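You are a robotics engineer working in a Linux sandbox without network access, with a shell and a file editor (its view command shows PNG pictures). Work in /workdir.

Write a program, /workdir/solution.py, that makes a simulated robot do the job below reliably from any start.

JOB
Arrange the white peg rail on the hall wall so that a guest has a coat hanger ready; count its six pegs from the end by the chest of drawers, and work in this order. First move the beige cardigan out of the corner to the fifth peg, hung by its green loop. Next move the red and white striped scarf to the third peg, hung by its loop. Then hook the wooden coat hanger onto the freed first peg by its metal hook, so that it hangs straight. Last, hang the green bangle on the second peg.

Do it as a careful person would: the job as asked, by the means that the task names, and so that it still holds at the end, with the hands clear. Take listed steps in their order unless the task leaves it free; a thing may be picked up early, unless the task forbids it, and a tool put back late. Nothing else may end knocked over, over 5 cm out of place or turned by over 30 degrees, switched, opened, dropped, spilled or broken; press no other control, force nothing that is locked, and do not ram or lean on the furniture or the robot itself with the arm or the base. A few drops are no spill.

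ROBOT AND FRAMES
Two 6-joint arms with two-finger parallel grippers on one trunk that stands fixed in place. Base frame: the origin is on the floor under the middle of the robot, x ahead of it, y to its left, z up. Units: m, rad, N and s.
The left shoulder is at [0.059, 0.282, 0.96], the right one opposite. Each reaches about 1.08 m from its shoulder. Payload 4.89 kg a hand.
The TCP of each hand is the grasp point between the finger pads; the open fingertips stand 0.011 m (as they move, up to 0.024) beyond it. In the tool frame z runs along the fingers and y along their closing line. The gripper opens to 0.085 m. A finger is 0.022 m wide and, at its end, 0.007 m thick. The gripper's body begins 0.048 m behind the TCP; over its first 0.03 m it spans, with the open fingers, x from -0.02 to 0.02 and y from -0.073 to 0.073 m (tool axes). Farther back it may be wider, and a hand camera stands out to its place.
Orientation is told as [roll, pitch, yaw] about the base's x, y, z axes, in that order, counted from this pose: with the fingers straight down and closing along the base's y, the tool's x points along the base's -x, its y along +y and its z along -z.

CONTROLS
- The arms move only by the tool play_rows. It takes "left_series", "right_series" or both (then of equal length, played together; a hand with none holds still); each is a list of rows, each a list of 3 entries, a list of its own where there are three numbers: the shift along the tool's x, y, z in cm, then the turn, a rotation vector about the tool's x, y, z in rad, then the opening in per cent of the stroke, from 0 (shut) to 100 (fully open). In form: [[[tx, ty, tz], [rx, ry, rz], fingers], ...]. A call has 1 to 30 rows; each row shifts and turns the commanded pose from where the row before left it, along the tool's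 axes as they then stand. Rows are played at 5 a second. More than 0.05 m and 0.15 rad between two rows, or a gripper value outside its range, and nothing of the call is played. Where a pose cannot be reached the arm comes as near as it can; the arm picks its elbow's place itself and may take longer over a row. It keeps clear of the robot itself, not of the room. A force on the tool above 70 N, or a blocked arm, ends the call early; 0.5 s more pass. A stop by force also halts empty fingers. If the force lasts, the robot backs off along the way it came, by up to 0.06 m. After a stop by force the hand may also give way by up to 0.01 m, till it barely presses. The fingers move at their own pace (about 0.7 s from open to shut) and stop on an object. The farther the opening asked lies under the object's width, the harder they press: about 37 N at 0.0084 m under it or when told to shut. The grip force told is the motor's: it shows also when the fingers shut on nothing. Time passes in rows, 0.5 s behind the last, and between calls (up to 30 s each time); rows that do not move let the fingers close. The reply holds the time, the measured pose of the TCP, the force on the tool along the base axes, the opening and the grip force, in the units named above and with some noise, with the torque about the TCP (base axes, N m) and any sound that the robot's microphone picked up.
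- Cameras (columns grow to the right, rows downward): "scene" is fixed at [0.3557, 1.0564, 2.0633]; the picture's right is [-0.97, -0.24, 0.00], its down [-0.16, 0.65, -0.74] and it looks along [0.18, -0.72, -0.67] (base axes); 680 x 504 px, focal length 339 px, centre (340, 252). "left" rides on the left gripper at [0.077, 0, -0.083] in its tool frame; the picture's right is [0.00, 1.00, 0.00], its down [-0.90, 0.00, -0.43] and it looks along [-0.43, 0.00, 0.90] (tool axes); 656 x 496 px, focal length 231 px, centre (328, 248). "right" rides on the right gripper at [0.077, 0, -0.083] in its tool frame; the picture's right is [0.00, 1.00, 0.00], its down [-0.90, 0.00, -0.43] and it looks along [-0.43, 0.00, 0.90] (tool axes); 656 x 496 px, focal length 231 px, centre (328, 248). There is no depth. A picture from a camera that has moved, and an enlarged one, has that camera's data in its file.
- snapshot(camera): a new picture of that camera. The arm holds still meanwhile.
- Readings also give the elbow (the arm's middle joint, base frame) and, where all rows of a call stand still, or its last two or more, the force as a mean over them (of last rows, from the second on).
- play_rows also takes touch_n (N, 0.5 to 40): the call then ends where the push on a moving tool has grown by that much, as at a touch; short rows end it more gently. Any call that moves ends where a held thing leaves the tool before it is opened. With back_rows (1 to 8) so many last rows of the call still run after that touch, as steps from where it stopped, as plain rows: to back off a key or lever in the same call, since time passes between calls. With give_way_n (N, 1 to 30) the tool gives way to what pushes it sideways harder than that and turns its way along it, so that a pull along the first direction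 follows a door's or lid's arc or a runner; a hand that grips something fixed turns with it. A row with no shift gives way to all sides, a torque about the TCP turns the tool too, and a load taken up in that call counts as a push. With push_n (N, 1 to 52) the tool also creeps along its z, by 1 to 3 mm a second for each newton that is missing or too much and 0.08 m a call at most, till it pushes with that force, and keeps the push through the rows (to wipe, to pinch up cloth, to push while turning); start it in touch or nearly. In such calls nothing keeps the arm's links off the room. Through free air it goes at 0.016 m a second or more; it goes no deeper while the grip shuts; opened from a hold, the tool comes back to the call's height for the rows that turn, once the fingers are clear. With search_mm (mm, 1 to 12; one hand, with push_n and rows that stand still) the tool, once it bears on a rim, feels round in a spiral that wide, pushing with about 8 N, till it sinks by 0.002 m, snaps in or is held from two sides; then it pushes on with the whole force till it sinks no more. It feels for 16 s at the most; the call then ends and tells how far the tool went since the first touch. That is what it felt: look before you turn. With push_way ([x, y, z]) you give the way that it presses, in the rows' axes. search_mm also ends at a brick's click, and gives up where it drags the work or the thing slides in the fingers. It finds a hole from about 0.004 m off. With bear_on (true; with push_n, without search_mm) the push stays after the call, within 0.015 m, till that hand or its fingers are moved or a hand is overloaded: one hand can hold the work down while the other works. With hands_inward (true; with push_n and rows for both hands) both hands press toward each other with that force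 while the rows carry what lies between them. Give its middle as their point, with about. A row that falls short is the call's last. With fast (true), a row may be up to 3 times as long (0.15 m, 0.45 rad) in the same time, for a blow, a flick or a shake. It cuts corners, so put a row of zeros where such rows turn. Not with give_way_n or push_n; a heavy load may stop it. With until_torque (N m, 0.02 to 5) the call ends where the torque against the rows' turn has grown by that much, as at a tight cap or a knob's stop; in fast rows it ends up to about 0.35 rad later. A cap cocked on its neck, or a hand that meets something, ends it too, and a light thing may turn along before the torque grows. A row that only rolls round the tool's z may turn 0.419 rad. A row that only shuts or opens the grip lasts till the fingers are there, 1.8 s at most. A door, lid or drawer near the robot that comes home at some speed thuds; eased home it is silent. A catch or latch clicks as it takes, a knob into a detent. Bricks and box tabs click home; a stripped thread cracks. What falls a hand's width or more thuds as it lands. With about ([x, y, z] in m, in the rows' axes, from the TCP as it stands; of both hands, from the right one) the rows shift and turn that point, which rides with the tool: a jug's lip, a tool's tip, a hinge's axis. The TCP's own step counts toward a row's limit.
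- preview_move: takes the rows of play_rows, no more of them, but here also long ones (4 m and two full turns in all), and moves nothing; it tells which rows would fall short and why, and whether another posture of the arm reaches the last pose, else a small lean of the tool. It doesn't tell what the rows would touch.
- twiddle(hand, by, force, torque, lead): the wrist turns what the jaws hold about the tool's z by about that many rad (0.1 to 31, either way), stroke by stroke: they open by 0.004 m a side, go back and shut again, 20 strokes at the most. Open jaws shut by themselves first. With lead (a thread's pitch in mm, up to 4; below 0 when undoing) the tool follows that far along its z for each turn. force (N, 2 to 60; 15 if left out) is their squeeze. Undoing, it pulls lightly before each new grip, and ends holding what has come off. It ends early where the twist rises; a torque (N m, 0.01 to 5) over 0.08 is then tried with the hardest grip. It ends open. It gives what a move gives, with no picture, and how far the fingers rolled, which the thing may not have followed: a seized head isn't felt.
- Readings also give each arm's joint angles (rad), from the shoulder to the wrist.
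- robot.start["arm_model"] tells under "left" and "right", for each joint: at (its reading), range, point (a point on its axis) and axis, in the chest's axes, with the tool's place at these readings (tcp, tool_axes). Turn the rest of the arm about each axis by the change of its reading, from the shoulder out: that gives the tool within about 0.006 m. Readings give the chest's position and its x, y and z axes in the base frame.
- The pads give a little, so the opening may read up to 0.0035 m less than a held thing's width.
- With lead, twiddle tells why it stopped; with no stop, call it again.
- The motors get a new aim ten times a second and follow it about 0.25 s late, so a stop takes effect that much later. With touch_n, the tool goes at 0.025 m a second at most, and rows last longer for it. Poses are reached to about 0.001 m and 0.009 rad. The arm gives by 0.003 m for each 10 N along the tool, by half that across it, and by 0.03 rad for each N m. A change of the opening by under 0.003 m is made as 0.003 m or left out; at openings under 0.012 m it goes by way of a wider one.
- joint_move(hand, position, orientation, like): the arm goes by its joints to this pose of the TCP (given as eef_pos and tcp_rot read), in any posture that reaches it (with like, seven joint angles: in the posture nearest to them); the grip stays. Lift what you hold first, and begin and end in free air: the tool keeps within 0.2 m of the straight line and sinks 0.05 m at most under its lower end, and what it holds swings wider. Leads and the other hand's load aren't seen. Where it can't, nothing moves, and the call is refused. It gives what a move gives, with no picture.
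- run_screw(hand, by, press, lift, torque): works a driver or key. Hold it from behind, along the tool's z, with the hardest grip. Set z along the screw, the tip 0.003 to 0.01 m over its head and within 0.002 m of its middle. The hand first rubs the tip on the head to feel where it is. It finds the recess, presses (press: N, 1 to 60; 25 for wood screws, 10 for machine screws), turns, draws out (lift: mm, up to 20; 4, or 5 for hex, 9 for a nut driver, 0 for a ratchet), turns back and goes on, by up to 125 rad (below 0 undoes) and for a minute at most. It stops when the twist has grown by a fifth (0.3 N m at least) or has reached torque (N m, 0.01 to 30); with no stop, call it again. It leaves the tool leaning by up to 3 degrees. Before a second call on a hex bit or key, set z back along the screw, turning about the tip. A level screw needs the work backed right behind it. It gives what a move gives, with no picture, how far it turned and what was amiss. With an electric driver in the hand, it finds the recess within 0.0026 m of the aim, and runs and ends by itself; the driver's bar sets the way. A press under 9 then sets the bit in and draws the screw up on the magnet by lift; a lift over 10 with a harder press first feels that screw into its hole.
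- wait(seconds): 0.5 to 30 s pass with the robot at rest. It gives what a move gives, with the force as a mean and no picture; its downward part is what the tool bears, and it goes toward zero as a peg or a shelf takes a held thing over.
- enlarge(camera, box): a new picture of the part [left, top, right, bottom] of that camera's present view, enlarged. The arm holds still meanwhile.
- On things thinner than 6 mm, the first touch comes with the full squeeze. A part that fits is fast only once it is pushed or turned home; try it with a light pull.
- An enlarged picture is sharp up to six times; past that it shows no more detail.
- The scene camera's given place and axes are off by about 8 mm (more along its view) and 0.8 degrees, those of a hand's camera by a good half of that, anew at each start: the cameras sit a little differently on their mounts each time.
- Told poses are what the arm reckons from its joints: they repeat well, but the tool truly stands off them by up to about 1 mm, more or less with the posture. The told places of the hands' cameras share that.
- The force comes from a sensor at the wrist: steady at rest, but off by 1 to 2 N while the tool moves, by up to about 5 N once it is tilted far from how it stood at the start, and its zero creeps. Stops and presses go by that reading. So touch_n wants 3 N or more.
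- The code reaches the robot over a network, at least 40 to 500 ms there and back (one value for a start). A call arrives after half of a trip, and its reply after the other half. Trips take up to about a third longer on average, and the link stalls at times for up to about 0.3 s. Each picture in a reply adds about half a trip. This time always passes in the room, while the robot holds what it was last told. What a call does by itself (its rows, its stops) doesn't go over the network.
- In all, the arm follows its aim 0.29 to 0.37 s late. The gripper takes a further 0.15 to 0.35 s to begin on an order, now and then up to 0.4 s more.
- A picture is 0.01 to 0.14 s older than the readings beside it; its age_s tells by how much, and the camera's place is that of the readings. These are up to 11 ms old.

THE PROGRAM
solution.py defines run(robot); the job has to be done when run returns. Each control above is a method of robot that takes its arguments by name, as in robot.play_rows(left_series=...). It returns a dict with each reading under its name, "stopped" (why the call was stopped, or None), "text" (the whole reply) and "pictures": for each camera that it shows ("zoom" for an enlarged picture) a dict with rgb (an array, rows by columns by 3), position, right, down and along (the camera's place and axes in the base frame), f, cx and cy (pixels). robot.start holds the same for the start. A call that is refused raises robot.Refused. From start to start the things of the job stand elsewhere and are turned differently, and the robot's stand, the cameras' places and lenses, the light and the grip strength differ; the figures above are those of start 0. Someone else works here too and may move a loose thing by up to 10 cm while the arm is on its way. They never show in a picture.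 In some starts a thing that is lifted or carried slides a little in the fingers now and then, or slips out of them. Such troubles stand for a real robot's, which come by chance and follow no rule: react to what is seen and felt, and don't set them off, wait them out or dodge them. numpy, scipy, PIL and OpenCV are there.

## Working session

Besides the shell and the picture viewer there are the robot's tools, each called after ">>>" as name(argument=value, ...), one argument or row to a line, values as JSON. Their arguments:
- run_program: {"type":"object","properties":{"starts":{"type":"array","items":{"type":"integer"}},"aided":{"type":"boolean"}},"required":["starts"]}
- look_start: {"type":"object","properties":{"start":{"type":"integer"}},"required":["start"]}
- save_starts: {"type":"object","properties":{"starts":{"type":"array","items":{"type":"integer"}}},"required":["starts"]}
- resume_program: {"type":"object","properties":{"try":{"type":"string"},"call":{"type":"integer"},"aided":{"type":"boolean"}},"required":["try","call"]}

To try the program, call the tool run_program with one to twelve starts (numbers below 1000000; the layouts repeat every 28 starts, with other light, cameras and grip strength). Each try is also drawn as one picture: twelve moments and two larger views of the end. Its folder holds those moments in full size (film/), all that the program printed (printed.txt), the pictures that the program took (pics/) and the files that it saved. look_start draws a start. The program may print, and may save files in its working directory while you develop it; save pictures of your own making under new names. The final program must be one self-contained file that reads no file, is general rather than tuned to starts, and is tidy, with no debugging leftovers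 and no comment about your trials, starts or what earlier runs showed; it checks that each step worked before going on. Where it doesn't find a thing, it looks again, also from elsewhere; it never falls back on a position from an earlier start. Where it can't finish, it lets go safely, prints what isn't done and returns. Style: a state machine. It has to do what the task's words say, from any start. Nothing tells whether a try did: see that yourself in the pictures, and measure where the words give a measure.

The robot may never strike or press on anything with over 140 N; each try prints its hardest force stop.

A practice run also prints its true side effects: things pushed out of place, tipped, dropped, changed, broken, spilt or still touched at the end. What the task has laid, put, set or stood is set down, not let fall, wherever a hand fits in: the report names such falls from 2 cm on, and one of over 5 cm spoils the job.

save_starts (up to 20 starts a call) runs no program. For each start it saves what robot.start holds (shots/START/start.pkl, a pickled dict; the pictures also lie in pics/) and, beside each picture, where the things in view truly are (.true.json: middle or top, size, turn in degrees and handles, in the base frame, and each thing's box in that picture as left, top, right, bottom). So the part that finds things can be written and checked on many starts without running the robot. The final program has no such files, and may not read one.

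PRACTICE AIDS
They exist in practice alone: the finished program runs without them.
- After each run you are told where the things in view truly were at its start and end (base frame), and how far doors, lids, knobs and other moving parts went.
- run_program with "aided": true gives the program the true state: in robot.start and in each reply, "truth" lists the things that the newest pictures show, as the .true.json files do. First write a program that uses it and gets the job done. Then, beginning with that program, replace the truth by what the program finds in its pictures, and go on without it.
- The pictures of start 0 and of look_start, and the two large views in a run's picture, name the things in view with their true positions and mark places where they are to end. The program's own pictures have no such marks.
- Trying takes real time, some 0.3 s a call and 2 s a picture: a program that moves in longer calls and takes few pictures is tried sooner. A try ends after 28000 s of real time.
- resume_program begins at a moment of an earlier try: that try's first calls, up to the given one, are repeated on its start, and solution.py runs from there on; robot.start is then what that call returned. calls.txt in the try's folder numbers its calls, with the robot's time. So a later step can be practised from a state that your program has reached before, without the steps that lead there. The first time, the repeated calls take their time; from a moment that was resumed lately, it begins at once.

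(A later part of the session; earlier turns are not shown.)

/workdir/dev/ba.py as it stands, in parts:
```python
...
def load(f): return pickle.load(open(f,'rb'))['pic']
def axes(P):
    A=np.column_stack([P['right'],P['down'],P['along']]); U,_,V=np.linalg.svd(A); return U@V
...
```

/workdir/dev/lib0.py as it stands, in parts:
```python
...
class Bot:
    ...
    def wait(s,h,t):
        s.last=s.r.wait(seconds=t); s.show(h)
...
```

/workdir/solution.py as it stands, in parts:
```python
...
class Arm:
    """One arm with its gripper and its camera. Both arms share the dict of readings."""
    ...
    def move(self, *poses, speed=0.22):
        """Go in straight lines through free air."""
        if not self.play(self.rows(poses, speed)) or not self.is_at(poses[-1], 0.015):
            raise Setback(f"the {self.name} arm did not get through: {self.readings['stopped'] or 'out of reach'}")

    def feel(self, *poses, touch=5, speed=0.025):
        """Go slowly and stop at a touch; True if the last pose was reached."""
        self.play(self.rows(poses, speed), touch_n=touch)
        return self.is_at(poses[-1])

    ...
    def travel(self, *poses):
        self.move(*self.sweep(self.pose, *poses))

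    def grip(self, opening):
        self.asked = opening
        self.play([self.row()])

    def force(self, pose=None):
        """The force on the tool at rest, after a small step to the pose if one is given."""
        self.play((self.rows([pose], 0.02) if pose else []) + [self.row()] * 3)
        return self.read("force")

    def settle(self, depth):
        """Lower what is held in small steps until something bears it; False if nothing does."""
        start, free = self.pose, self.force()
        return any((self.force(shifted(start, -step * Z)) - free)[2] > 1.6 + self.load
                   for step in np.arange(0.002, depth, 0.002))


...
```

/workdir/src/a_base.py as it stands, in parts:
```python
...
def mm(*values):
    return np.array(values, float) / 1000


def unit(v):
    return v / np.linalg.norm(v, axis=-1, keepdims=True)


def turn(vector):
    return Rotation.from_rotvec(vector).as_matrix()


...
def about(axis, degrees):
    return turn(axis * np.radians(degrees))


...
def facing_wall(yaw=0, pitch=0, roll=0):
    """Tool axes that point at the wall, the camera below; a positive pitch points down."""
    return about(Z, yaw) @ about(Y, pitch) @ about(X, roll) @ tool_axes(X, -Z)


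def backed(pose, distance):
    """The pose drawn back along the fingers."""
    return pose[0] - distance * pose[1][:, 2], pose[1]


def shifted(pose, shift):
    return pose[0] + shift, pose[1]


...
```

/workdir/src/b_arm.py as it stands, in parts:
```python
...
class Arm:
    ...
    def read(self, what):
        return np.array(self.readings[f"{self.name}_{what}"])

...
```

View /workdir/pics/a.png

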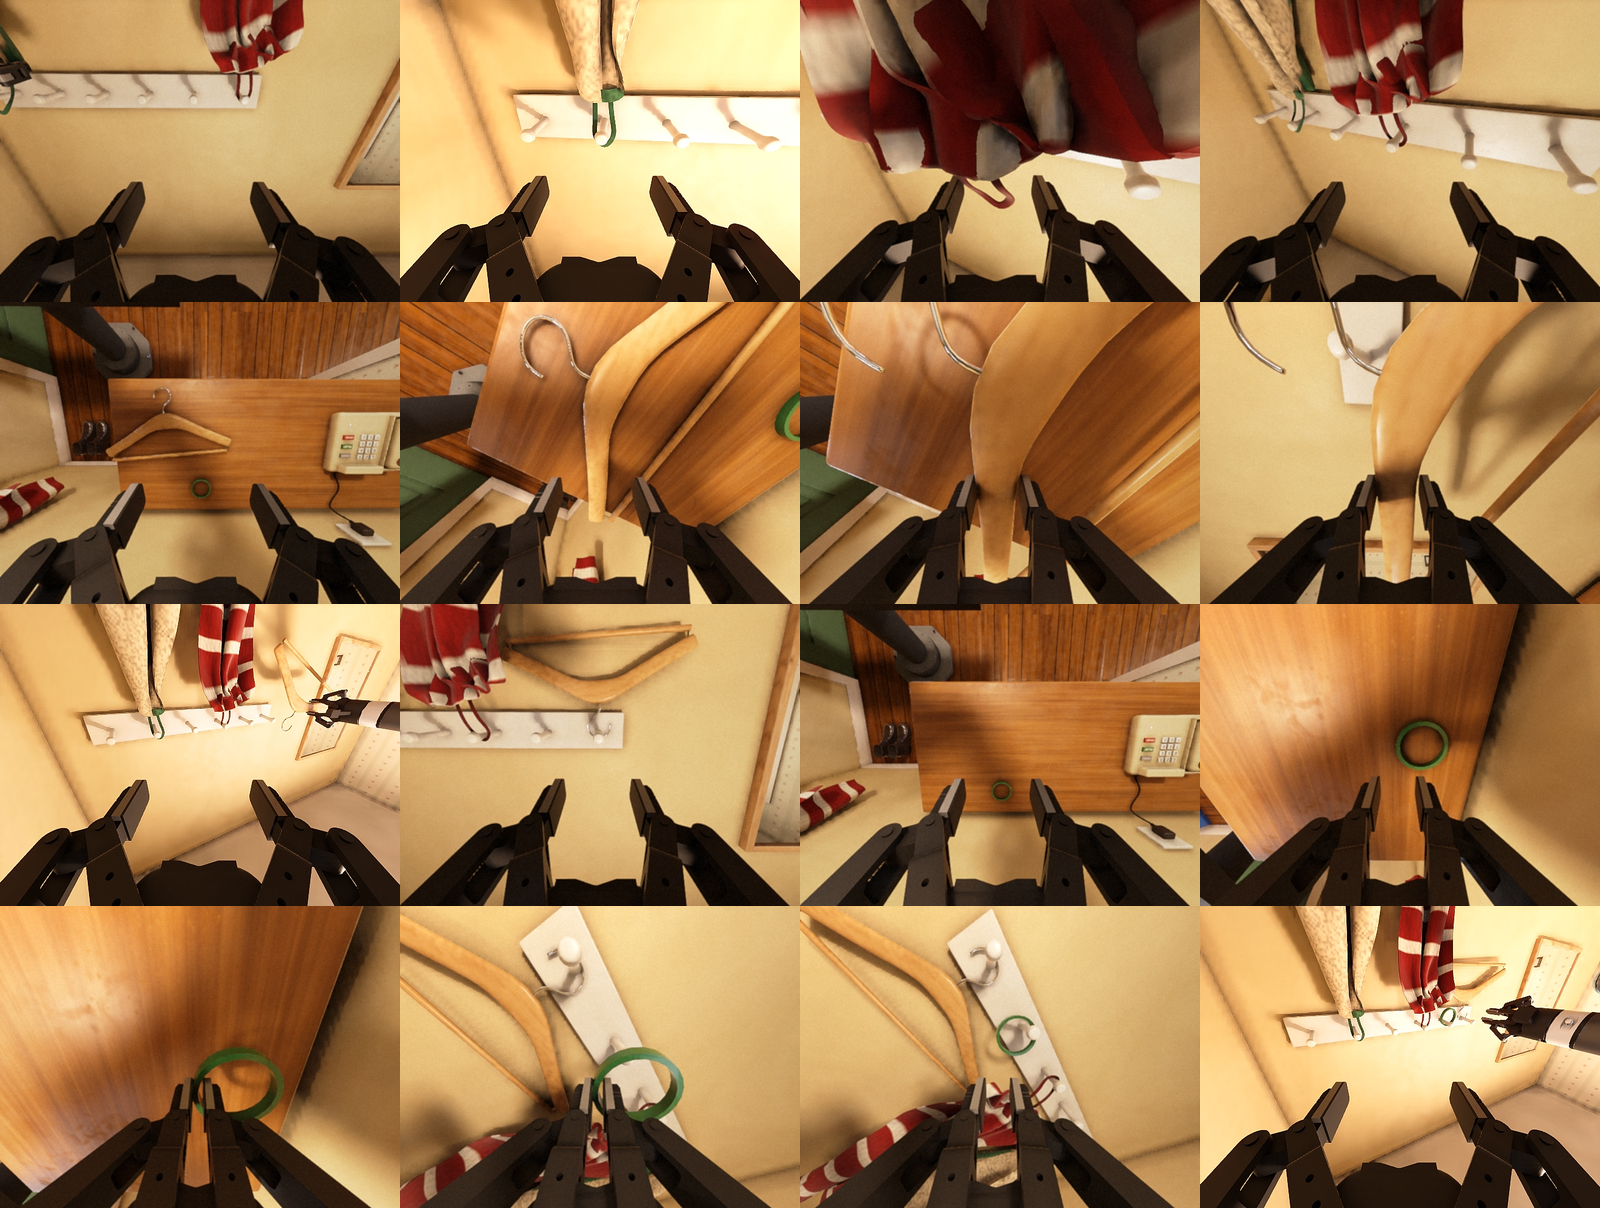

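```bash
cd /workdir && cat > src/b_see.py <<'E'
# -------------------------------------------------------------------------------------- seeing

class View:
    """A picture, with its camera's place corrected for how the camera sits on its mount."""

    def __init__(self, picture, mount):
        told = Rotation.from_matrix(np.column_stack([picture[k] for k in ("right", "down", "along")])).as_matrix()
        self.position, self.axes = compose((np.array(picture["position"]), told), mount)
        self.f, self.centre = picture["f"], np.array([picture["cx"], picture["cy"]]) - 0.5
        self.rgb = cv2.GaussianBlur(np.asarray(picture["rgb"], np.float32), (0, 0), 0.8)

    def project(self, points):
        local = (points - self.position) @ self.axes
        return self.f * local[..., :2] / np.maximum(local[..., 2:], 1e-3) + self.centre


def sample(image, pixels, outside=np.nan):
    return ndimage.map_coordinates(image, [pixels[..., 1], pixels[..., 0]], order=1, cval=outside)


def ratio(rgb, a, b):
    return np.log((rgb[..., a] + 12) / (rgb[..., b] + 12))


def darkness(rgb):
    return -rgb[..., 1] / 255


def paleness(rgb):
    return rgb[..., 1] / 255 + ratio(rgb, 1, 0)


def whiteness(rgb):
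    return rgb[..., 2] / 255


def redness(rgb):
    return ratio(rgb, 0, 1)


def greenness(rgb):
    return ratio(rgb, 1, 0)


def edge(corners, radius=0, spacing=12):
    """Rows of (point, direction, radius) along an edge that is rounded by that radius, all in mm.

    Seen from the camera, the thing lies to the right of the way from corner to corner."""
    corners, rows = np.array(corners, float), []
    for a, b in zip(corners, corners[1:]):
        count = max(1, round(np.linalg.norm(b - a) / spacing))
        rows += [[*(a + (b - a) * (i + 0.5) / count), *(b - a), radius] for i in range(count)]
    return np.array(rows) / 1000


def rod(corners, radius, spacing=12):
    return np.vstack([edge(corners, radius, spacing), edge(corners[::-1], radius, spacing)])


def circle(radius, count):
    angles = np.linspace(0, 2 * np.pi, count + 1)
    return radius * np.column_stack([np.sin(angles), np.cos(angles), 0 * angles])


def gripper_outline():
    """The open gripper, in the axes of its camera."""
    half = np.array([
        [12.2, -71.5, -58.2, 12.2, -73.6, -42.1], [12.2, -72.8, -37.0, 12.1, -71.1, -35.2],
        [7.1, -67.3, -33.3, 6.9, -61.8, -31.1], [12.2, -56.3, -33.7, 12.0, -54.5, -29.7],
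        [7.2, -55.9, -20.7, 6.8, -56.0, -10.0], [10.9, -49.2, -2.1, 10.95, -49.1, 5.7],
        [10.0, -48.5, 9.0, 9.8, -43.3, 9.2], [8.6, -42.6, 10.5, -8.3, -42.6, 10.9],
        [-10.9, -42.7, 6.4, -10.9, -42.7, -22.7], [16.9, -31.55, -46.5, 17.1, -24.2, -55.1],
        [7.9, -20.3, -51.5, 7.5, -16.65, -49.5], [10.2, -15.4, -50.1, 10.3, -15.4, -48.55],
        [10.2, -14.5, -48.27, 10.2, -8.35, -48.26], [10.2, -6.8, -48.56, 10.3, -0.84, -50.2]]).reshape(-1, 2, 3)
    pieces = (np.vstack([half, half[:, ::-1] * [1, -1, 1]]) - 1000 * CAMERA[0]) @ CAMERA[1]
    return np.vstack([edge(piece, spacing=np.linalg.norm(piece[1] - piece[0]) / 4) for piece in pieces])


def board_outline():
    """The rail's board, measured from the middle of the top of peg 1."""
    corners = [(39.5, 62.3, 27), (39.5, -687.3, 27), (39.5, -687.3, -61.5), (39.5, 62.3, -61.5), (39.5, 62.3, 27)]
    return np.vstack([edge(corners[i:i + 2], spacing=7 if i % 2 else 30) for i in range(4)])


def peg_outline():
    """The knobs and shafts of the free pegs 2 to 5, measured like the board."""
    parts = []
    for y in -125 * np.arange(1, 5):
        parts += [edge(circle(0.01, 14) @ [-Y, Z, -X] + (-36.5, y, -4), 12), rod([(-20, y, -5.3), (30, y, -12.3)], 7.5)]
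    return np.vstack(parts)


def hanger_outline():
    """The hanger's wood about the hanger's middle: x along its bar, y toward its hook."""
    top = [(-211, -75.5), (-158, -47.5), (-78, -4.5), (-43, 14.5), (-28, 21.5), (-14, 26), (0, 27)]
    under = [(188, -86), (122, -55.5), (82, -34.5), (62, -24), (41, -17), (20, -15), (0, -14.5)]
    top, under = ([(x, y, 0) for x, y in half] + [(-x, y, 0) for x, y in half[-2::-1]] for half in (top, under))
    return np.vstack([edge(top, 5), edge(under, 5), rod([(-195, -110.3, 0), (195, -110.3, 0)], 5.7, 24)])


CAMERA = mm(76.5, 0, -83), about(Y, -25.48) @ about(Z, 90)
GRIPPER, BOARD, PEGS, HANGER = gripper_outline(), board_outline(), peg_outline(), hanger_outline()
BANGLE = rod(circle(32.5, 20), 5)


def silhouette(view, outline, pose):
    """The outline's points as the camera sees them, and their outward normals in the picture."""
    centres = pose[0] + outline[:, :3] @ pose[1].T
    outward = unit(np.cross(outline[:, 3:6] @ pose[1].T, centres - view.position))
    return centres + outline[:, 6:] * outward, unit(outward @ view.axes[:, :2])


def grid(half_size, step):
    """Shifts that fill a box, given in mm."""
    ticks = [np.arange(-(h // step), h // step + 1) * step for h in half_size]
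    return np.stack(np.meshgrid(*ticks), -1).reshape(-1, 3) / 1000


def search(views, shade, outline, poses, shifts, blur):
    """Of the poses, each under all the shifts, the one where the shade falls off across the outline best."""
    slopes = []
    for view in views:
        slope = np.dstack(np.gradient(cv2.GaussianBlur(-shade(view.rgb), (0, 0), blur))[::-1])
        size = np.linalg.norm(slope, axis=2, keepdims=True)
        slopes.append(slope / np.hypot(size, 3 * np.median(size) + 1e-4))
    found = []
    for pose in poses:
        score = 0
        for view, slope in zip(views, slopes):
            points, normals = silhouette(view, outline, pose)
            pixels = view.project(points + shifts[:, None]).astype(np.float32)
            score += np.einsum("spk,pk->s", cv2.remap(slope, pixels, None, cv2.INTER_LINEAR), normals)
        found.append((shifted(pose, shifts[score.argmax()]), score.max() / len(outline) / len(views)))
    return max(found, key=lambda candidate: candidate[1])


def find_edges(image, pixels, normals, reach, either_way):
    """The steepest fall of the image along each normal: its pixel, and whether it is distinct."""
    steps = np.arange(-reach - 0.5, reach + 0.6, 0.25)
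    profile = sample(image, pixels[:, None] + normals[:, None] * steps[:, None])
    fall, steps = np.nan_to_num(profile[:, :-4] - profile[:, 4:]), steps[2:-2]
    fall = abs(fall) if either_way else fall
    peak, peak_at = fall.max(1, keepdims=True), steps[fall.argmax(1)][:, None]
    weight = np.maximum(fall - 0.6 * peak, 1e-9) * (abs(steps - peak_at) < 2)
    offset = (weight @ steps / weight.sum(1))[:, None]
    return pixels + normals * offset, (peak[:, 0] > 0.012) & (abs(peak_at[:, 0]) < reach)


def fit(views, shade, outline, pose, play, reaches, either_way=False):
    """Lay the outline on the edges near it; play is the likely shift (mm) and turn (mrad) on its axes.

    Gives the pose and the share of the outline that then lies on an edge."""
    images, play = [shade(view.rgb) for view in views], mm(*play)

    def moved(x):
        return compose(pose, (x[:3] * play[:3], turn(x[3:6] * play[3:])))

    def misses(x):
        gaps = [np.sum((view.project(silhouette(view, outline, moved(x))[0]) - pixels) * normals, 1)[distinct]
                for view, (pixels, distinct, normals) in zip(views, edges)]
        return np.concatenate(gaps) + 0.5 * x[6]

    def cost(x):
        gaps = misses(x) / (0.12 * reach)
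        return np.concatenate([np.sign(gaps) * np.sqrt(2 * np.log1p(gaps ** 2 / 2)), x])

    best = np.zeros(7)
    for reach in reaches:
        edges = []
        for view, image in zip(views, images):
            points, normals = silhouette(view, outline, moved(best))
            edges.append((*find_edges(image, view.project(points), normals, reach, either_way), normals))
        best = least_squares(cost, best, max_nfev=30).x
    return moved(best), np.sum(abs(misses(best)) < 0.4 * reach) / len(outline) / len(views)


def mount_of(view):
    """How the camera sits on its mount, from the open gripper's outline before the wall; and how sure."""
    told = view.position, view.axes
    poses = [shifted(told, shift) for shift in grid((0, 0, 21), 1.5) @ view.axes.T]
    pose, _ = search([view], darkness, GRIPPER, poses, grid((11, 11, 0), 0.7) @ view.axes.T, 2.5)
    pose, share = fit([view], darkness, GRIPPER, pose, (3, 3, 5, 5, 5, 5), (7, 4, 3, 2))
    return compose(inverse(pose), told), share


def rail_in(views):
    """The top of peg 1, from views of the wall; and how sure."""
    poses = [(np.array([x, 0.15, 1.56]), np.eye(3)) for x in np.arange(0.62, 1.05, 0.008)]
    pose, score = search(views, whiteness, BOARD, poses, grid((0, 280, 90), 4), 1.5)
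    pose, _ = fit(views, whiteness, BOARD, pose, (20, 20, 20, 0, 0, 0), (5, 3))
    return pose[0], score


E
python - <<'E'
s=open('/workdir/src/a_base.py').read()
s=s.replace('''def backed(''','''def compose(a, b):
    return a[0] + a[1] @ b[0], a[1] @ b[1]


def inverse(pose):
    return -pose[1].T @ pose[0], pose[1].T


def backed(''')
open('/workdir/src/a_base.py','w').write(s)
E
mv src/b_arm.py src/c_arm.py
cat > dev/tv.py <<'E'
import sys,glob,pickle,time,json,os
exec(open('/workdir/src/a_base.py').read()+open('/workdir/src/b_see.py').read())
from PIL import Image
np.set_printoptions(precision=1,suppress=True,linewidth=200)
I0=(np.zeros(3),np.eye(3))
def things(s): return {t['name']:t for c in('scene','left','right') for t in json.load(open(f'/workdir/shots/{s%28}/pics/000_{c}.true.json'))['things']}
def P1of(s):
    p=np.array(things(s)['left peg rail hook']['top']); p[1]=round((p[1]-.0425)/.05)*.05+.0425; return p
def ld(f): return pickle.load(open(f,'rb'))['pic']
def draw(view,items,scale=1):
    im=cv2.resize(np.clip(view.rgb,0,255).astype(np.uint8),None,fx=scale,fy=scale,interpolation=cv2.INTER_CUBIC)
    for o,pose in items:
        for q in view.project(silhouette(view,o,pose)[0]):
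            if abs(q).max()<3000: cv2.circle(im,(int((q[0]+.5)*scale),int((q[1]+.5)*scale)),1,(0,0,255),-1)
    return im
def sheet(ims,cols,w=400,out='/workdir/pics/a.png'):
    ims=[cv2.resize(i,(w,int(w*i.shape[0]/i.shape[1])),interpolation=cv2.INTER_AREA) for i in ims]
    while len(ims)%cols: ims.append(ims[0]*0)
    Image.fromarray(np.vstack([np.hstack(ims[i:i+cols]) for i in range(0,len(ims),cols)])).save(out)
E
cat > dev/t1.py <<'E'
exec(open('/workdir/dev/tv.py').read())
_,CAL=pickle.load(open('dev/gm2.pkl','rb'))
for d in sorted(glob.glob('runs/006_*')):
    s=int(d.split('start')[1]); V=[]; t=time.time(); o=''
    for h in 'lr':
        P=ld(f'{d}/{h}.pkl'); m,sh=mount_of(View(P,I0)); V.append(View(P,m))
        o+=f' {(np.r_[m[0],Rotation.from_matrix(m[1]).as_rotvec()]-CAL[f"{d}/{h}.pkl"][:6])*1000} {sh:.2f}'
    p,sc=rail_in(V); q,sh=fit(V,whiteness,np.vstack([BOARD,PEGS]),(p,np.eye(3)),(20,20,20,0,0,0),(3,2),True)
    print(s,o,(p-P1of(s))*1000,round(sc,2),(q[0]-P1of(s))*1000,round(sh,2),round(time.time()-t,1))
E
nproc; python dev/t1.py
```

```text
2
0  [-0.  -0.   0.  -0.   0.1  0. ] 0.97 [ 0.  -0.   0.  -0.1 -0.1 -0.1] 0.98 [-1.1  0.4  1. ] 0.71 [0.8 1.2 1.2] 0.44 4.0
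1  [ 0.   0.   0.   0.5 -0.1 -0.1] 0.96 [-0.  -0.1  0.  -0.7 -0.  -0. ] 0.92 [-1.4 -0.4  0.3] 0.75 [-2.3 -0.4  0.4] 0.5 3.9
14  [ 0.  -0.   0.  -0.1 -0.2  0.2] 0.98 [ 0.  -0.   0.1 -0.3 -0.4  0.1] 0.98 [69.6 -2.8  4. ] 0.83 [69.6 -2.4  3.7] 0.09 3.8
19  [ 0.  -0.1  0.  -1.  -0.   0. ] 0.95 [ 0.  -0.1  0.  -1.1 -0.1 -0.1] 0.93 [-2.5  0.8  1.2] 0.77 [-2.4  0.4  1.2] 0.41 3.9
2  [ 0.  -0.   0.  -0.1 -0.2  0. ] 0.94 [ 0.  -0.1  0.  -0.8 -0.1  0. ] 0.95 [-0.2  0.8  0.4] 0.81 [-1.4  0.9  0.5] 0.52 3.7
20  [-0.  -0.   0.  -0.2 -0.  -0.1] 0.96 [-0.  -0.   0.   0.  -0.  -0.2] 0.97 [30.5  8.6  1. ] 0.77 [31.6  9.2  1. ] 0.29 3.8
25  [-0.  -0.   0.  -0.2  0.  -0. ] 0.96 [ 0.  -0.   0.  -0.  -0.3 -0.1] 0.98 [18.6  7.7  1. ] 0.69 [20.4  9.9  1.3] 0.16 3.9
26  [ 0.  -0.   0.  -0.2 -0.1  0.1] 0.97 [-0.  -0.1  0.  -0.7  0.1 -0.1] 0.92 [0.1 0.3 0.9] 0.73 [0.1 1.1 0.5] 0.36 3.9
3  [ 0. -0.  0. -0.  0. -0.] 0.95 [-0.  -0.1  0.  -0.5  0.  -0.1] 0.96 [-1.9  0.5  0. ] 0.69 [-1.7  1.   0. ] 0.48 3.9
4  [ 0.  -0.   0.  -0.3 -0.2  0.2] 0.98 [ 0.  -0.1  0.  -1.2 -0.4  0.2] 0.94 [30.8  2.1  1.4] 0.77 [31.3  2.8  2. ] 0.2 3.9
5  [ 0.  -0.1  0.  -1.  -0.2  0.1] 0.95 [-0.  -0.   0.   0.2  0.1 -0.1] 0.98 [12.9  5.5  1.8] 0.69 [10.9  5.5  1.6] 0.26 3.9
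9  [-0.  -0.   0.  -0.3 -0.  -0. ] 0.96 [-0.  -0.   0.  -0.2 -0.1 -0.1] 0.95 [ 0.7  0.8 -0.2] 0.86 [-1.1  0.8 -0.3] 0.64 4.3
```

```bash
cd /workdir && cat > dev/t2.py <<'E'
exec(open('/workdir/dev/tv.py').read())
_,CAL=pickle.load(open('dev/gm2.pkl','rb')); ims=[]
for s in (14,20,25,4,19,26):
    d=f'runs/006_start{s}'
    for h in 'lr':
        c=CAL[f'{d}/{h}.pkl']; v=View(ld(f'{d}/{h}.pkl'),(c[:3],turn(c[3:6]))); y=int(v.project(P1of(s))[1]*1.25)
        v.rgb=np.dstack([v.rgb[...,2]]*3)
        ims.append(draw(v,[],1.25)[y-100:y+50])
sheet(ims,2,820)
E
python dev/t2.py
```

```text
(no output)
```

View /workdir/pics/a.png

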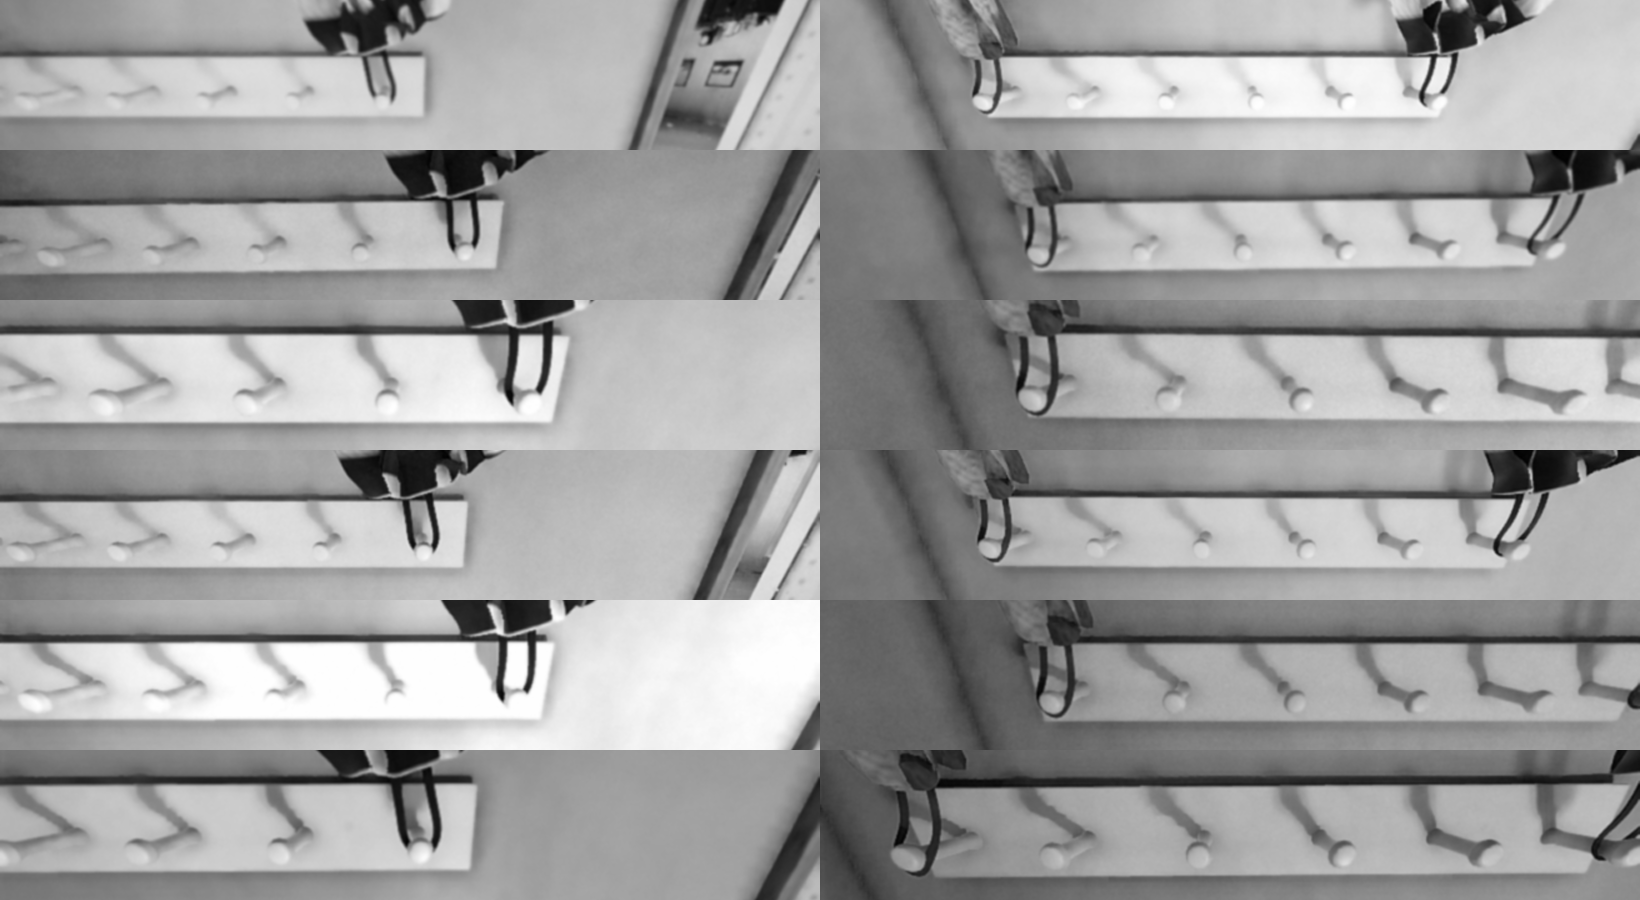

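```bash
cd /workdir && cat > dev/m2.py <<'E'
def truth(r): return {t['name']:t for t in r['truth']}
def run(robot):
    rd=dict(robot.start); L,R=Arm(robot,'left',rd),Arm(robot,'right',rd); T=truth(rd)
    P1=np.array(T['left peg rail hook']['top']); P1[1]=round((P1[1]-.0425)/.05)*.05+.0425
    v=int(abs(T['bangle']['centre'][0]-.667)>.005)+int(abs(T['bangle']['centre'][0]-.773)<.005)
    peg=lambda k,*d: P1-(k-1)*.125*Y+mm(*d)
    def st(tag):
        t=truth(rd).get(n); p,A=a.pose; c=np.array(t.get('handles',[t['centre']])[0])
        print(tag,'p',np.round((p-peg(5,0,0,0))*1000).astype(int),'F',a.read('force'),'op',round(a.opening*1000,1),'| c',np.round((c-peg(5,0,0,0))*1000).astype(int),t['yaw'],t['tilt'],round(t['foot_top_z'][1]*1000-1563),(rd['stopped'] or '')[30:50])
    a=R; n='cardigan'; a.load=3
    if v<2:
        A=facing_wall(-10); G=lambda k,x,y,z:(peg(k,[-36,-31][v]+x,4+y,-29+z),A); g=G(6,0,0,0)
        a.travel((np.array([.42,-.36,1.3]),facing_wall(0,60)),backed(g,.14)); a.move(backed(g,.06)); a.feel(g,touch=8); st('in'); a.grip(0); st('grip')
        a.feel(G(6,0,-7,10),touch=10); st('up'); ok=a.feel(G(6,-50,-7,11)); st('out')
        if not ok: return
        a.move(G(5,-50,-7,11),speed=.07); st('over'); a.feel(G(5,0,-7,11)); st('on'); a.feel(G(5,14,-3,5)); st('deep'); ok=a.settle(.024); st('down')
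    else:
        g=(peg(6,-6,-4,-78),facing_wall(-12,-4)); A=facing_wall(-12,14)
        a.travel((np.array([.42,-.36,1.3]),facing_wall(0,60)),backed(g,.14)); a.move(backed(g,.07)); a.feel(g,touch=8); a.grip(0); st('grip')
        if not a.feel((peg(6,-4,-8,-69),A),(peg(6,-80,-9,-67),A),touch=10): return
        a.move((peg(5,-80,-9,-67),A),speed=.07); a.feel((peg(5,-2,-9,-68),A)); st('on')
        for z in (-68,-72,-75):
            a.feel((peg(5,0,-7,z),A))
            for x in (4,8,12,16):
                f=a.force((peg(5,x,-7,z),A)); st('x')
                if x==4: f0=f
                if abs(f-f0).max()>4: break
        ok=a.settle(.024); st('down')
    if not ok: return
    a.grip(.085); a.feel(backed(a.pose,.07)); rd.update(robot.wait(seconds=5)); st('away')
E
cat src/a_base.py src/c_arm.py dev/m2.py > solution.py
```

```text
(no output)
```

>>> run_program(
  starts=[1,6,16],
  aided=true,
)

```text
start 1: the program ran to its end; ended at 50 s after 20 calls; force stops 0; side effects: none; picture: runs/025_start1/film.png
truly, at the start (base frame, m): cardigan middle [0.751, -0.51, 1.118], turned 86.0 degrees; fifth peg rail hook top [0.796, -0.357, 1.563], turned -90.0 degrees; scarf middle [0.783, 0.132, 1.116], turned -90.0 degrees; third peg rail hook top [0.796, -0.107, 1.563], turned -90.0 degrees; wooden hanger middle [0.489, 0.52, 0.807], turned 90.0 degrees; left peg rail hook top [0.796, 0.143, 1.563], turned -90.0 degrees; bangle middle [0.667, 0.617, 0.806], turned -21.0 degrees; second peg rail hook top [0.796, 0.018, 1.563], turned -90.0 degrees
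truly, at the end (base frame, m): cardigan middle [0.753, -0.384, 1.115], turned 87.0 degrees; fifth peg rail hook top [0.796, -0.357, 1.563], turned -90.0 degrees; scarf middle [0.783, 0.132, 1.116], turned -90.0 degrees; third peg rail hook top [0.796, -0.107, 1.563], turned -90.0 degrees; wooden hanger middle [0.489, 0.52, 0.807], turned 90.0 degrees; left peg rail hook top [0.796, 0.143, 1.563], turned -90.0 degrees; bangle middle [0.667, 0.617, 0.806], turned -21.0 degrees; second peg rail hook top [0.796, 0.018, 1.563], turned -90.0 degrees
in p [ -37 -120  -29] F [-0.2  1.4 -2.6] op 85.2 | c [   8 -130  -65] 86.0 93 15 
grip p [ -37 -121  -29] F [-1.8 -0.5 -2.9] op 64.1 | c [  10 -124  -65] 86.0 92 15 
up p [ -35 -127  -19] F [ 0.   1.3 -7. ] op 64.1 | c [  12 -130  -55] 87.0 92 25 
out p [ -87 -129  -18] F [ 0.3  1.5 -7.1] op 64.1 | c [ -40 -132  -54] 86.0 92 26 
over p [-86  -3 -18] F [ 0.   1.2 -7. ] op 64.1 | c [-39  -7 -54] 86.0 92 26 
on p [-36  -3 -18] F [ 0.1  1.5 -7. ] op 64.1 | c [ 11  -7 -54] 87.0 92 26 
deep p [-28   1 -21] F [-0.3  1.2 -7.1] op 64.1 | c [ 18  -4 -58] 87.0 94 23  the force on the to
down p [-28   1 -32] F [3.3 1.  5.3] op 64.1 | c [ 18  -3 -69] 87.0 94 12 
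away p [-97  12 -36] F [ 0.1  1.  -2.9] op 85.2 | c [ 19  -4 -70] 87.0 94 12

start 6: the program ran to its end; ended at 45 s after 18 calls; force stops 0; side effects: none; picture: runs/025_start6/film.png
truly, at the start (base frame, m): cardigan middle [0.751, -0.51, 1.118], turned 86.0 degrees; fifth peg rail hook top [0.796, -0.357, 1.563], turned -90.0 degrees; scarf middle [0.783, 0.132, 1.116], turned -90.0 degrees; third peg rail hook top [0.796, -0.107, 1.563], turned -90.0 degrees; wooden hanger middle [0.571, 0.572, 0.807], turned -1.0 degrees; left peg rail hook top [0.796, 0.143, 1.563], turned -90.0 degrees; bangle middle [0.713, 0.369, 0.806], turned -125.0 degrees; second peg rail hook top [0.796, 0.018, 1.563], turned -90.0 degrees
truly, at the end (base frame, m): cardigan middle [0.753, -0.382, 1.115], turned 86.0 degrees; fifth peg rail hook top [0.796, -0.357, 1.563], turned -90.0 degrees; scarf middle [0.783, 0.132, 1.116], turned -90.0 degrees; third peg rail hook top [0.796, -0.107, 1.563], turned -90.0 degrees; wooden hanger middle [0.571, 0.572, 0.807], turned -1.0 degrees; left peg rail hook top [0.796, 0.143, 1.563], turned -90.0 degrees; bangle middle [0.713, 0.369, 0.806], turned -125.0 degrees; second peg rail hook top [0.796, 0.018, 1.563], turned -90.0 degrees
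in p [ -32 -121  -28] F [-1.6 -3.   0.8] op 85.3 | c [   8 -130  -65] 86.0 93 15 
grip p [ -32 -121  -28] F [-3.3 -2.6  0.9] op 64.0 | c [  11 -124  -65] 86.0 92 15 
up p [ -30 -127  -19] F [-1.  -3.  -4.3] op 64.0 | c [  13 -130  -56] 86.0 92 24 
out p [ -81 -129  -18] F [-0.4 -2.9 -3.6] op 64.0 | c [ -38 -132  -55] 86.0 93 25 
over p [-80  -3 -18] F [-1.6 -3.4 -3.6] op 64.0 | c [-38  -6 -55] 86.0 92 25 
on p [-31  -3 -18] F [-1.7 -3.7 -3.8] op 64.0 | c [ 12  -7 -55] 86.0 92 25 
deep p [-24   0 -22] F [-3.1 -3.3 -3. ] op 64.0 | c [ 18  -4 -59] 86.0 93 22  the force on the to
down p [-24  -1 -31] F [-0.9 -3.4  0.7] op 64.0 | c [ 19  -5 -68] 86.0 93 13 
away p [-93  12 -31] F [-0.6 -3.1  1.1] op 84.8 | c [ 19  -5 -68] 86.0 93 12

start 16: the program ran to its end; ended at 70 s after 30 calls; force stops 0; side effects: none; picture: runs/025_start16/film.png
truly, at the start (base frame, m): cardigan middle [0.751, -0.51, 1.118], turned 86.0 degrees; fifth peg rail hook top [0.796, -0.357, 1.563], turned -90.0 degrees; scarf middle [0.783, 0.132, 1.116], turned -90.0 degrees; third peg rail hook top [0.796, -0.107, 1.563], turned -90.0 degrees; wooden hanger middle [0.545, 0.641, 0.807], turned 80.0 degrees; left peg rail hook top [0.796, 0.143, 1.563], turned -90.0 degrees; bangle middle [0.773, 0.594, 0.806], turned -87.0 degrees; second peg rail hook top [0.796, 0.018, 1.563], turned -90.0 degrees
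truly, at the end (base frame, m): cardigan middle [0.749, -0.379, 1.112], turned 79.0 degrees; fifth peg rail hook top [0.796, -0.357, 1.563], turned -90.0 degrees; scarf middle [0.783, 0.132, 1.116], turned -90.0 degrees; third peg rail hook top [0.796, -0.107, 1.563], turned -90.0 degrees; wooden hanger middle [0.545, 0.641, 0.807], turned 80.0 degrees; left peg rail hook top [0.796, 0.143, 1.563], turned -90.0 degrees; bangle middle [0.773, 0.594, 0.806], turned -87.0 degrees; second peg rail hook top [0.796, 0.018, 1.563], turned -90.0 degrees
grip p [  -5 -129  -78] F [-0.1  0.7  0.1] op 77.5 | c [  10 -134  -64] 85.0 92 15 
on p [ -1  -9 -68] F [ 0.   0.4 -4.6] op 76.0 | c [ 12 -13 -57] 81.0 89 20 
x p [  4  -7 -68] F [-2.  -0.4 -4.7] op 76.0 | c [ 16 -11 -57] 80.0 90 21 
x p [  6  -8 -66] F [-5.4 -2.7 -2.2] op 76.0 | c [ 19 -12 -55] 80.0 91 23 
x p [  8  -7 -65] F [-14.6  -1.5  -2.5] op 76.0 | c [ 22 -12 -55] 80.0 93 25 
x p [  3  -7 -72] F [ 0.1  0.  -3.9] op 76.0 | c [ 17 -11 -61] 80.0 91 18 
x p [  6  -7 -70] F [-3.6  0.2 -2.4] op 76.0 | c [ 19 -11 -60] 80.0 91 19 
x p [  8  -7 -70] F [-10.6  -0.5  -0.1] op 76.0 | c [ 22 -12 -60] 80.0 93 21 
x p [  4  -7 -75] F [ 0.6  0.  -4.8] op 76.0 | c [ 17 -11 -64] 80.0 91 14 
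x p [  6  -7 -74] F [-3.   0.9 -4.2] op 76.0 | c [ 19 -11 -63] 80.0 91 16 
x p [  9  -8 -73] F [-9.7 -0.8 -0.1] op 76.0 | c [ 22 -12 -62] 79.0 93 18 
down p [  9  -8 -83] F [-2.5  0.8  7.5] op 75.6 | c [ 23 -12 -73] 79.0 94 8 
away p [-53   7 -72] F [0.9 0.2 0.3] op 85.1 | c [ 23 -12 -73] 79.0 94 8
```

```bash
cd /workdir; ls; ls src dev; wc -l src/* dev/*.py; cat src/a_base.py
```

```text
dev
pics
runs
shots
solution.py
src
start0
tab.py
dev:
ba.py
e1.py
e2.py
e3.py
e4.py
e5.py
e6.py
e7.py
e8.py
e9.py
geo.py
gm.pkl
gm.py
gm2.pkl
gm2.py
hg.py
kin.py
lib0.py
m1.py
m2.py
mont.py
t1.py
t2.py
tv.py

src:
a_base.py
b_see.py
c_arm.py
   75 src/a_base.py
  193 src/b_see.py
  118 src/c_arm.py
   37 dev/ba.py
   19 dev/e1.py
   28 dev/e2.py
   10 dev/e3.py
   18 dev/e4.py
   13 dev/e5.py
   27 dev/e6.py
   20 dev/e7.py
   22 dev/e8.py
   17 dev/e9.py
   23 dev/geo.py
   28 dev/gm.py
   66 dev/gm2.py
   18 dev/hg.py
   13 dev/kin.py
   77 dev/lib0.py
   74 dev/m1.py
   30 dev/m2.py
    7 dev/mont.py
    9 dev/t1.py
    9 dev/t2.py
   19 dev/tv.py
  970 total
"""Arrange the hall peg rail: cardigan to peg 5, scarf to peg 3, hanger on peg 1, bangle on peg 2.

The robot faces the wall, so the pegs point along -x and are counted along -y. Places are in the
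base frame and in metres; mm() marks measures given in millimetres. A pose is (position, axes).
"""
from collections import Counter, namedtuple

import cv2
import numpy as np
from scipy import ndimage
from scipy.optimize import least_squares
from scipy.spatial.transform import Rotation

X, Y, Z = np.eye(3)


def mm(*values):
    return np.array(values, float) / 1000


def unit(v):
    return v / np.linalg.norm(v, axis=-1, keepdims=True)


def turn(vector):
    return Rotation.from_rotvec(vector).as_matrix()


def turn_between(a, b):
    """The rotation vector, in the axes a, that takes them to the axes b."""
    return Rotation.from_matrix(a.T @ b).as_rotvec()


def about(axis, degrees):
    return turn(axis * np.radians(degrees))


def tool_axes(z, x):
    return np.column_stack([x, np.cross(z, x), z])


DOWN = tool_axes(-Z, -X)


def facing_wall(yaw=0, pitch=0, roll=0):
    """Tool axes that point at the wall, the camera below; a positive pitch points down."""
    return about(Z, yaw) @ about(Y, pitch) @ about(X, roll) @ tool_axes(X, -Z)


def compose(a, b):
    return a[0] + a[1] @ b[0], a[1] @ b[1]


def inverse(pose):
    return -pose[1].T @ pose[0], pose[1].T


def backed(pose, distance):
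    """The pose drawn back along the fingers."""
    return pose[0] - distance * pose[1][:, 2], pose[1]


def shifted(pose, shift):
    return pose[0] + shift, pose[1]


def fingertip(opening):
    """How far the fingertips stand beyond the TCP at this opening."""
    return np.sqrt(0.057 ** 2 - (opening / 2 - 0.0055) ** 2) - 0.0327


class Setback(Exception):
    """A step did not work."""
```

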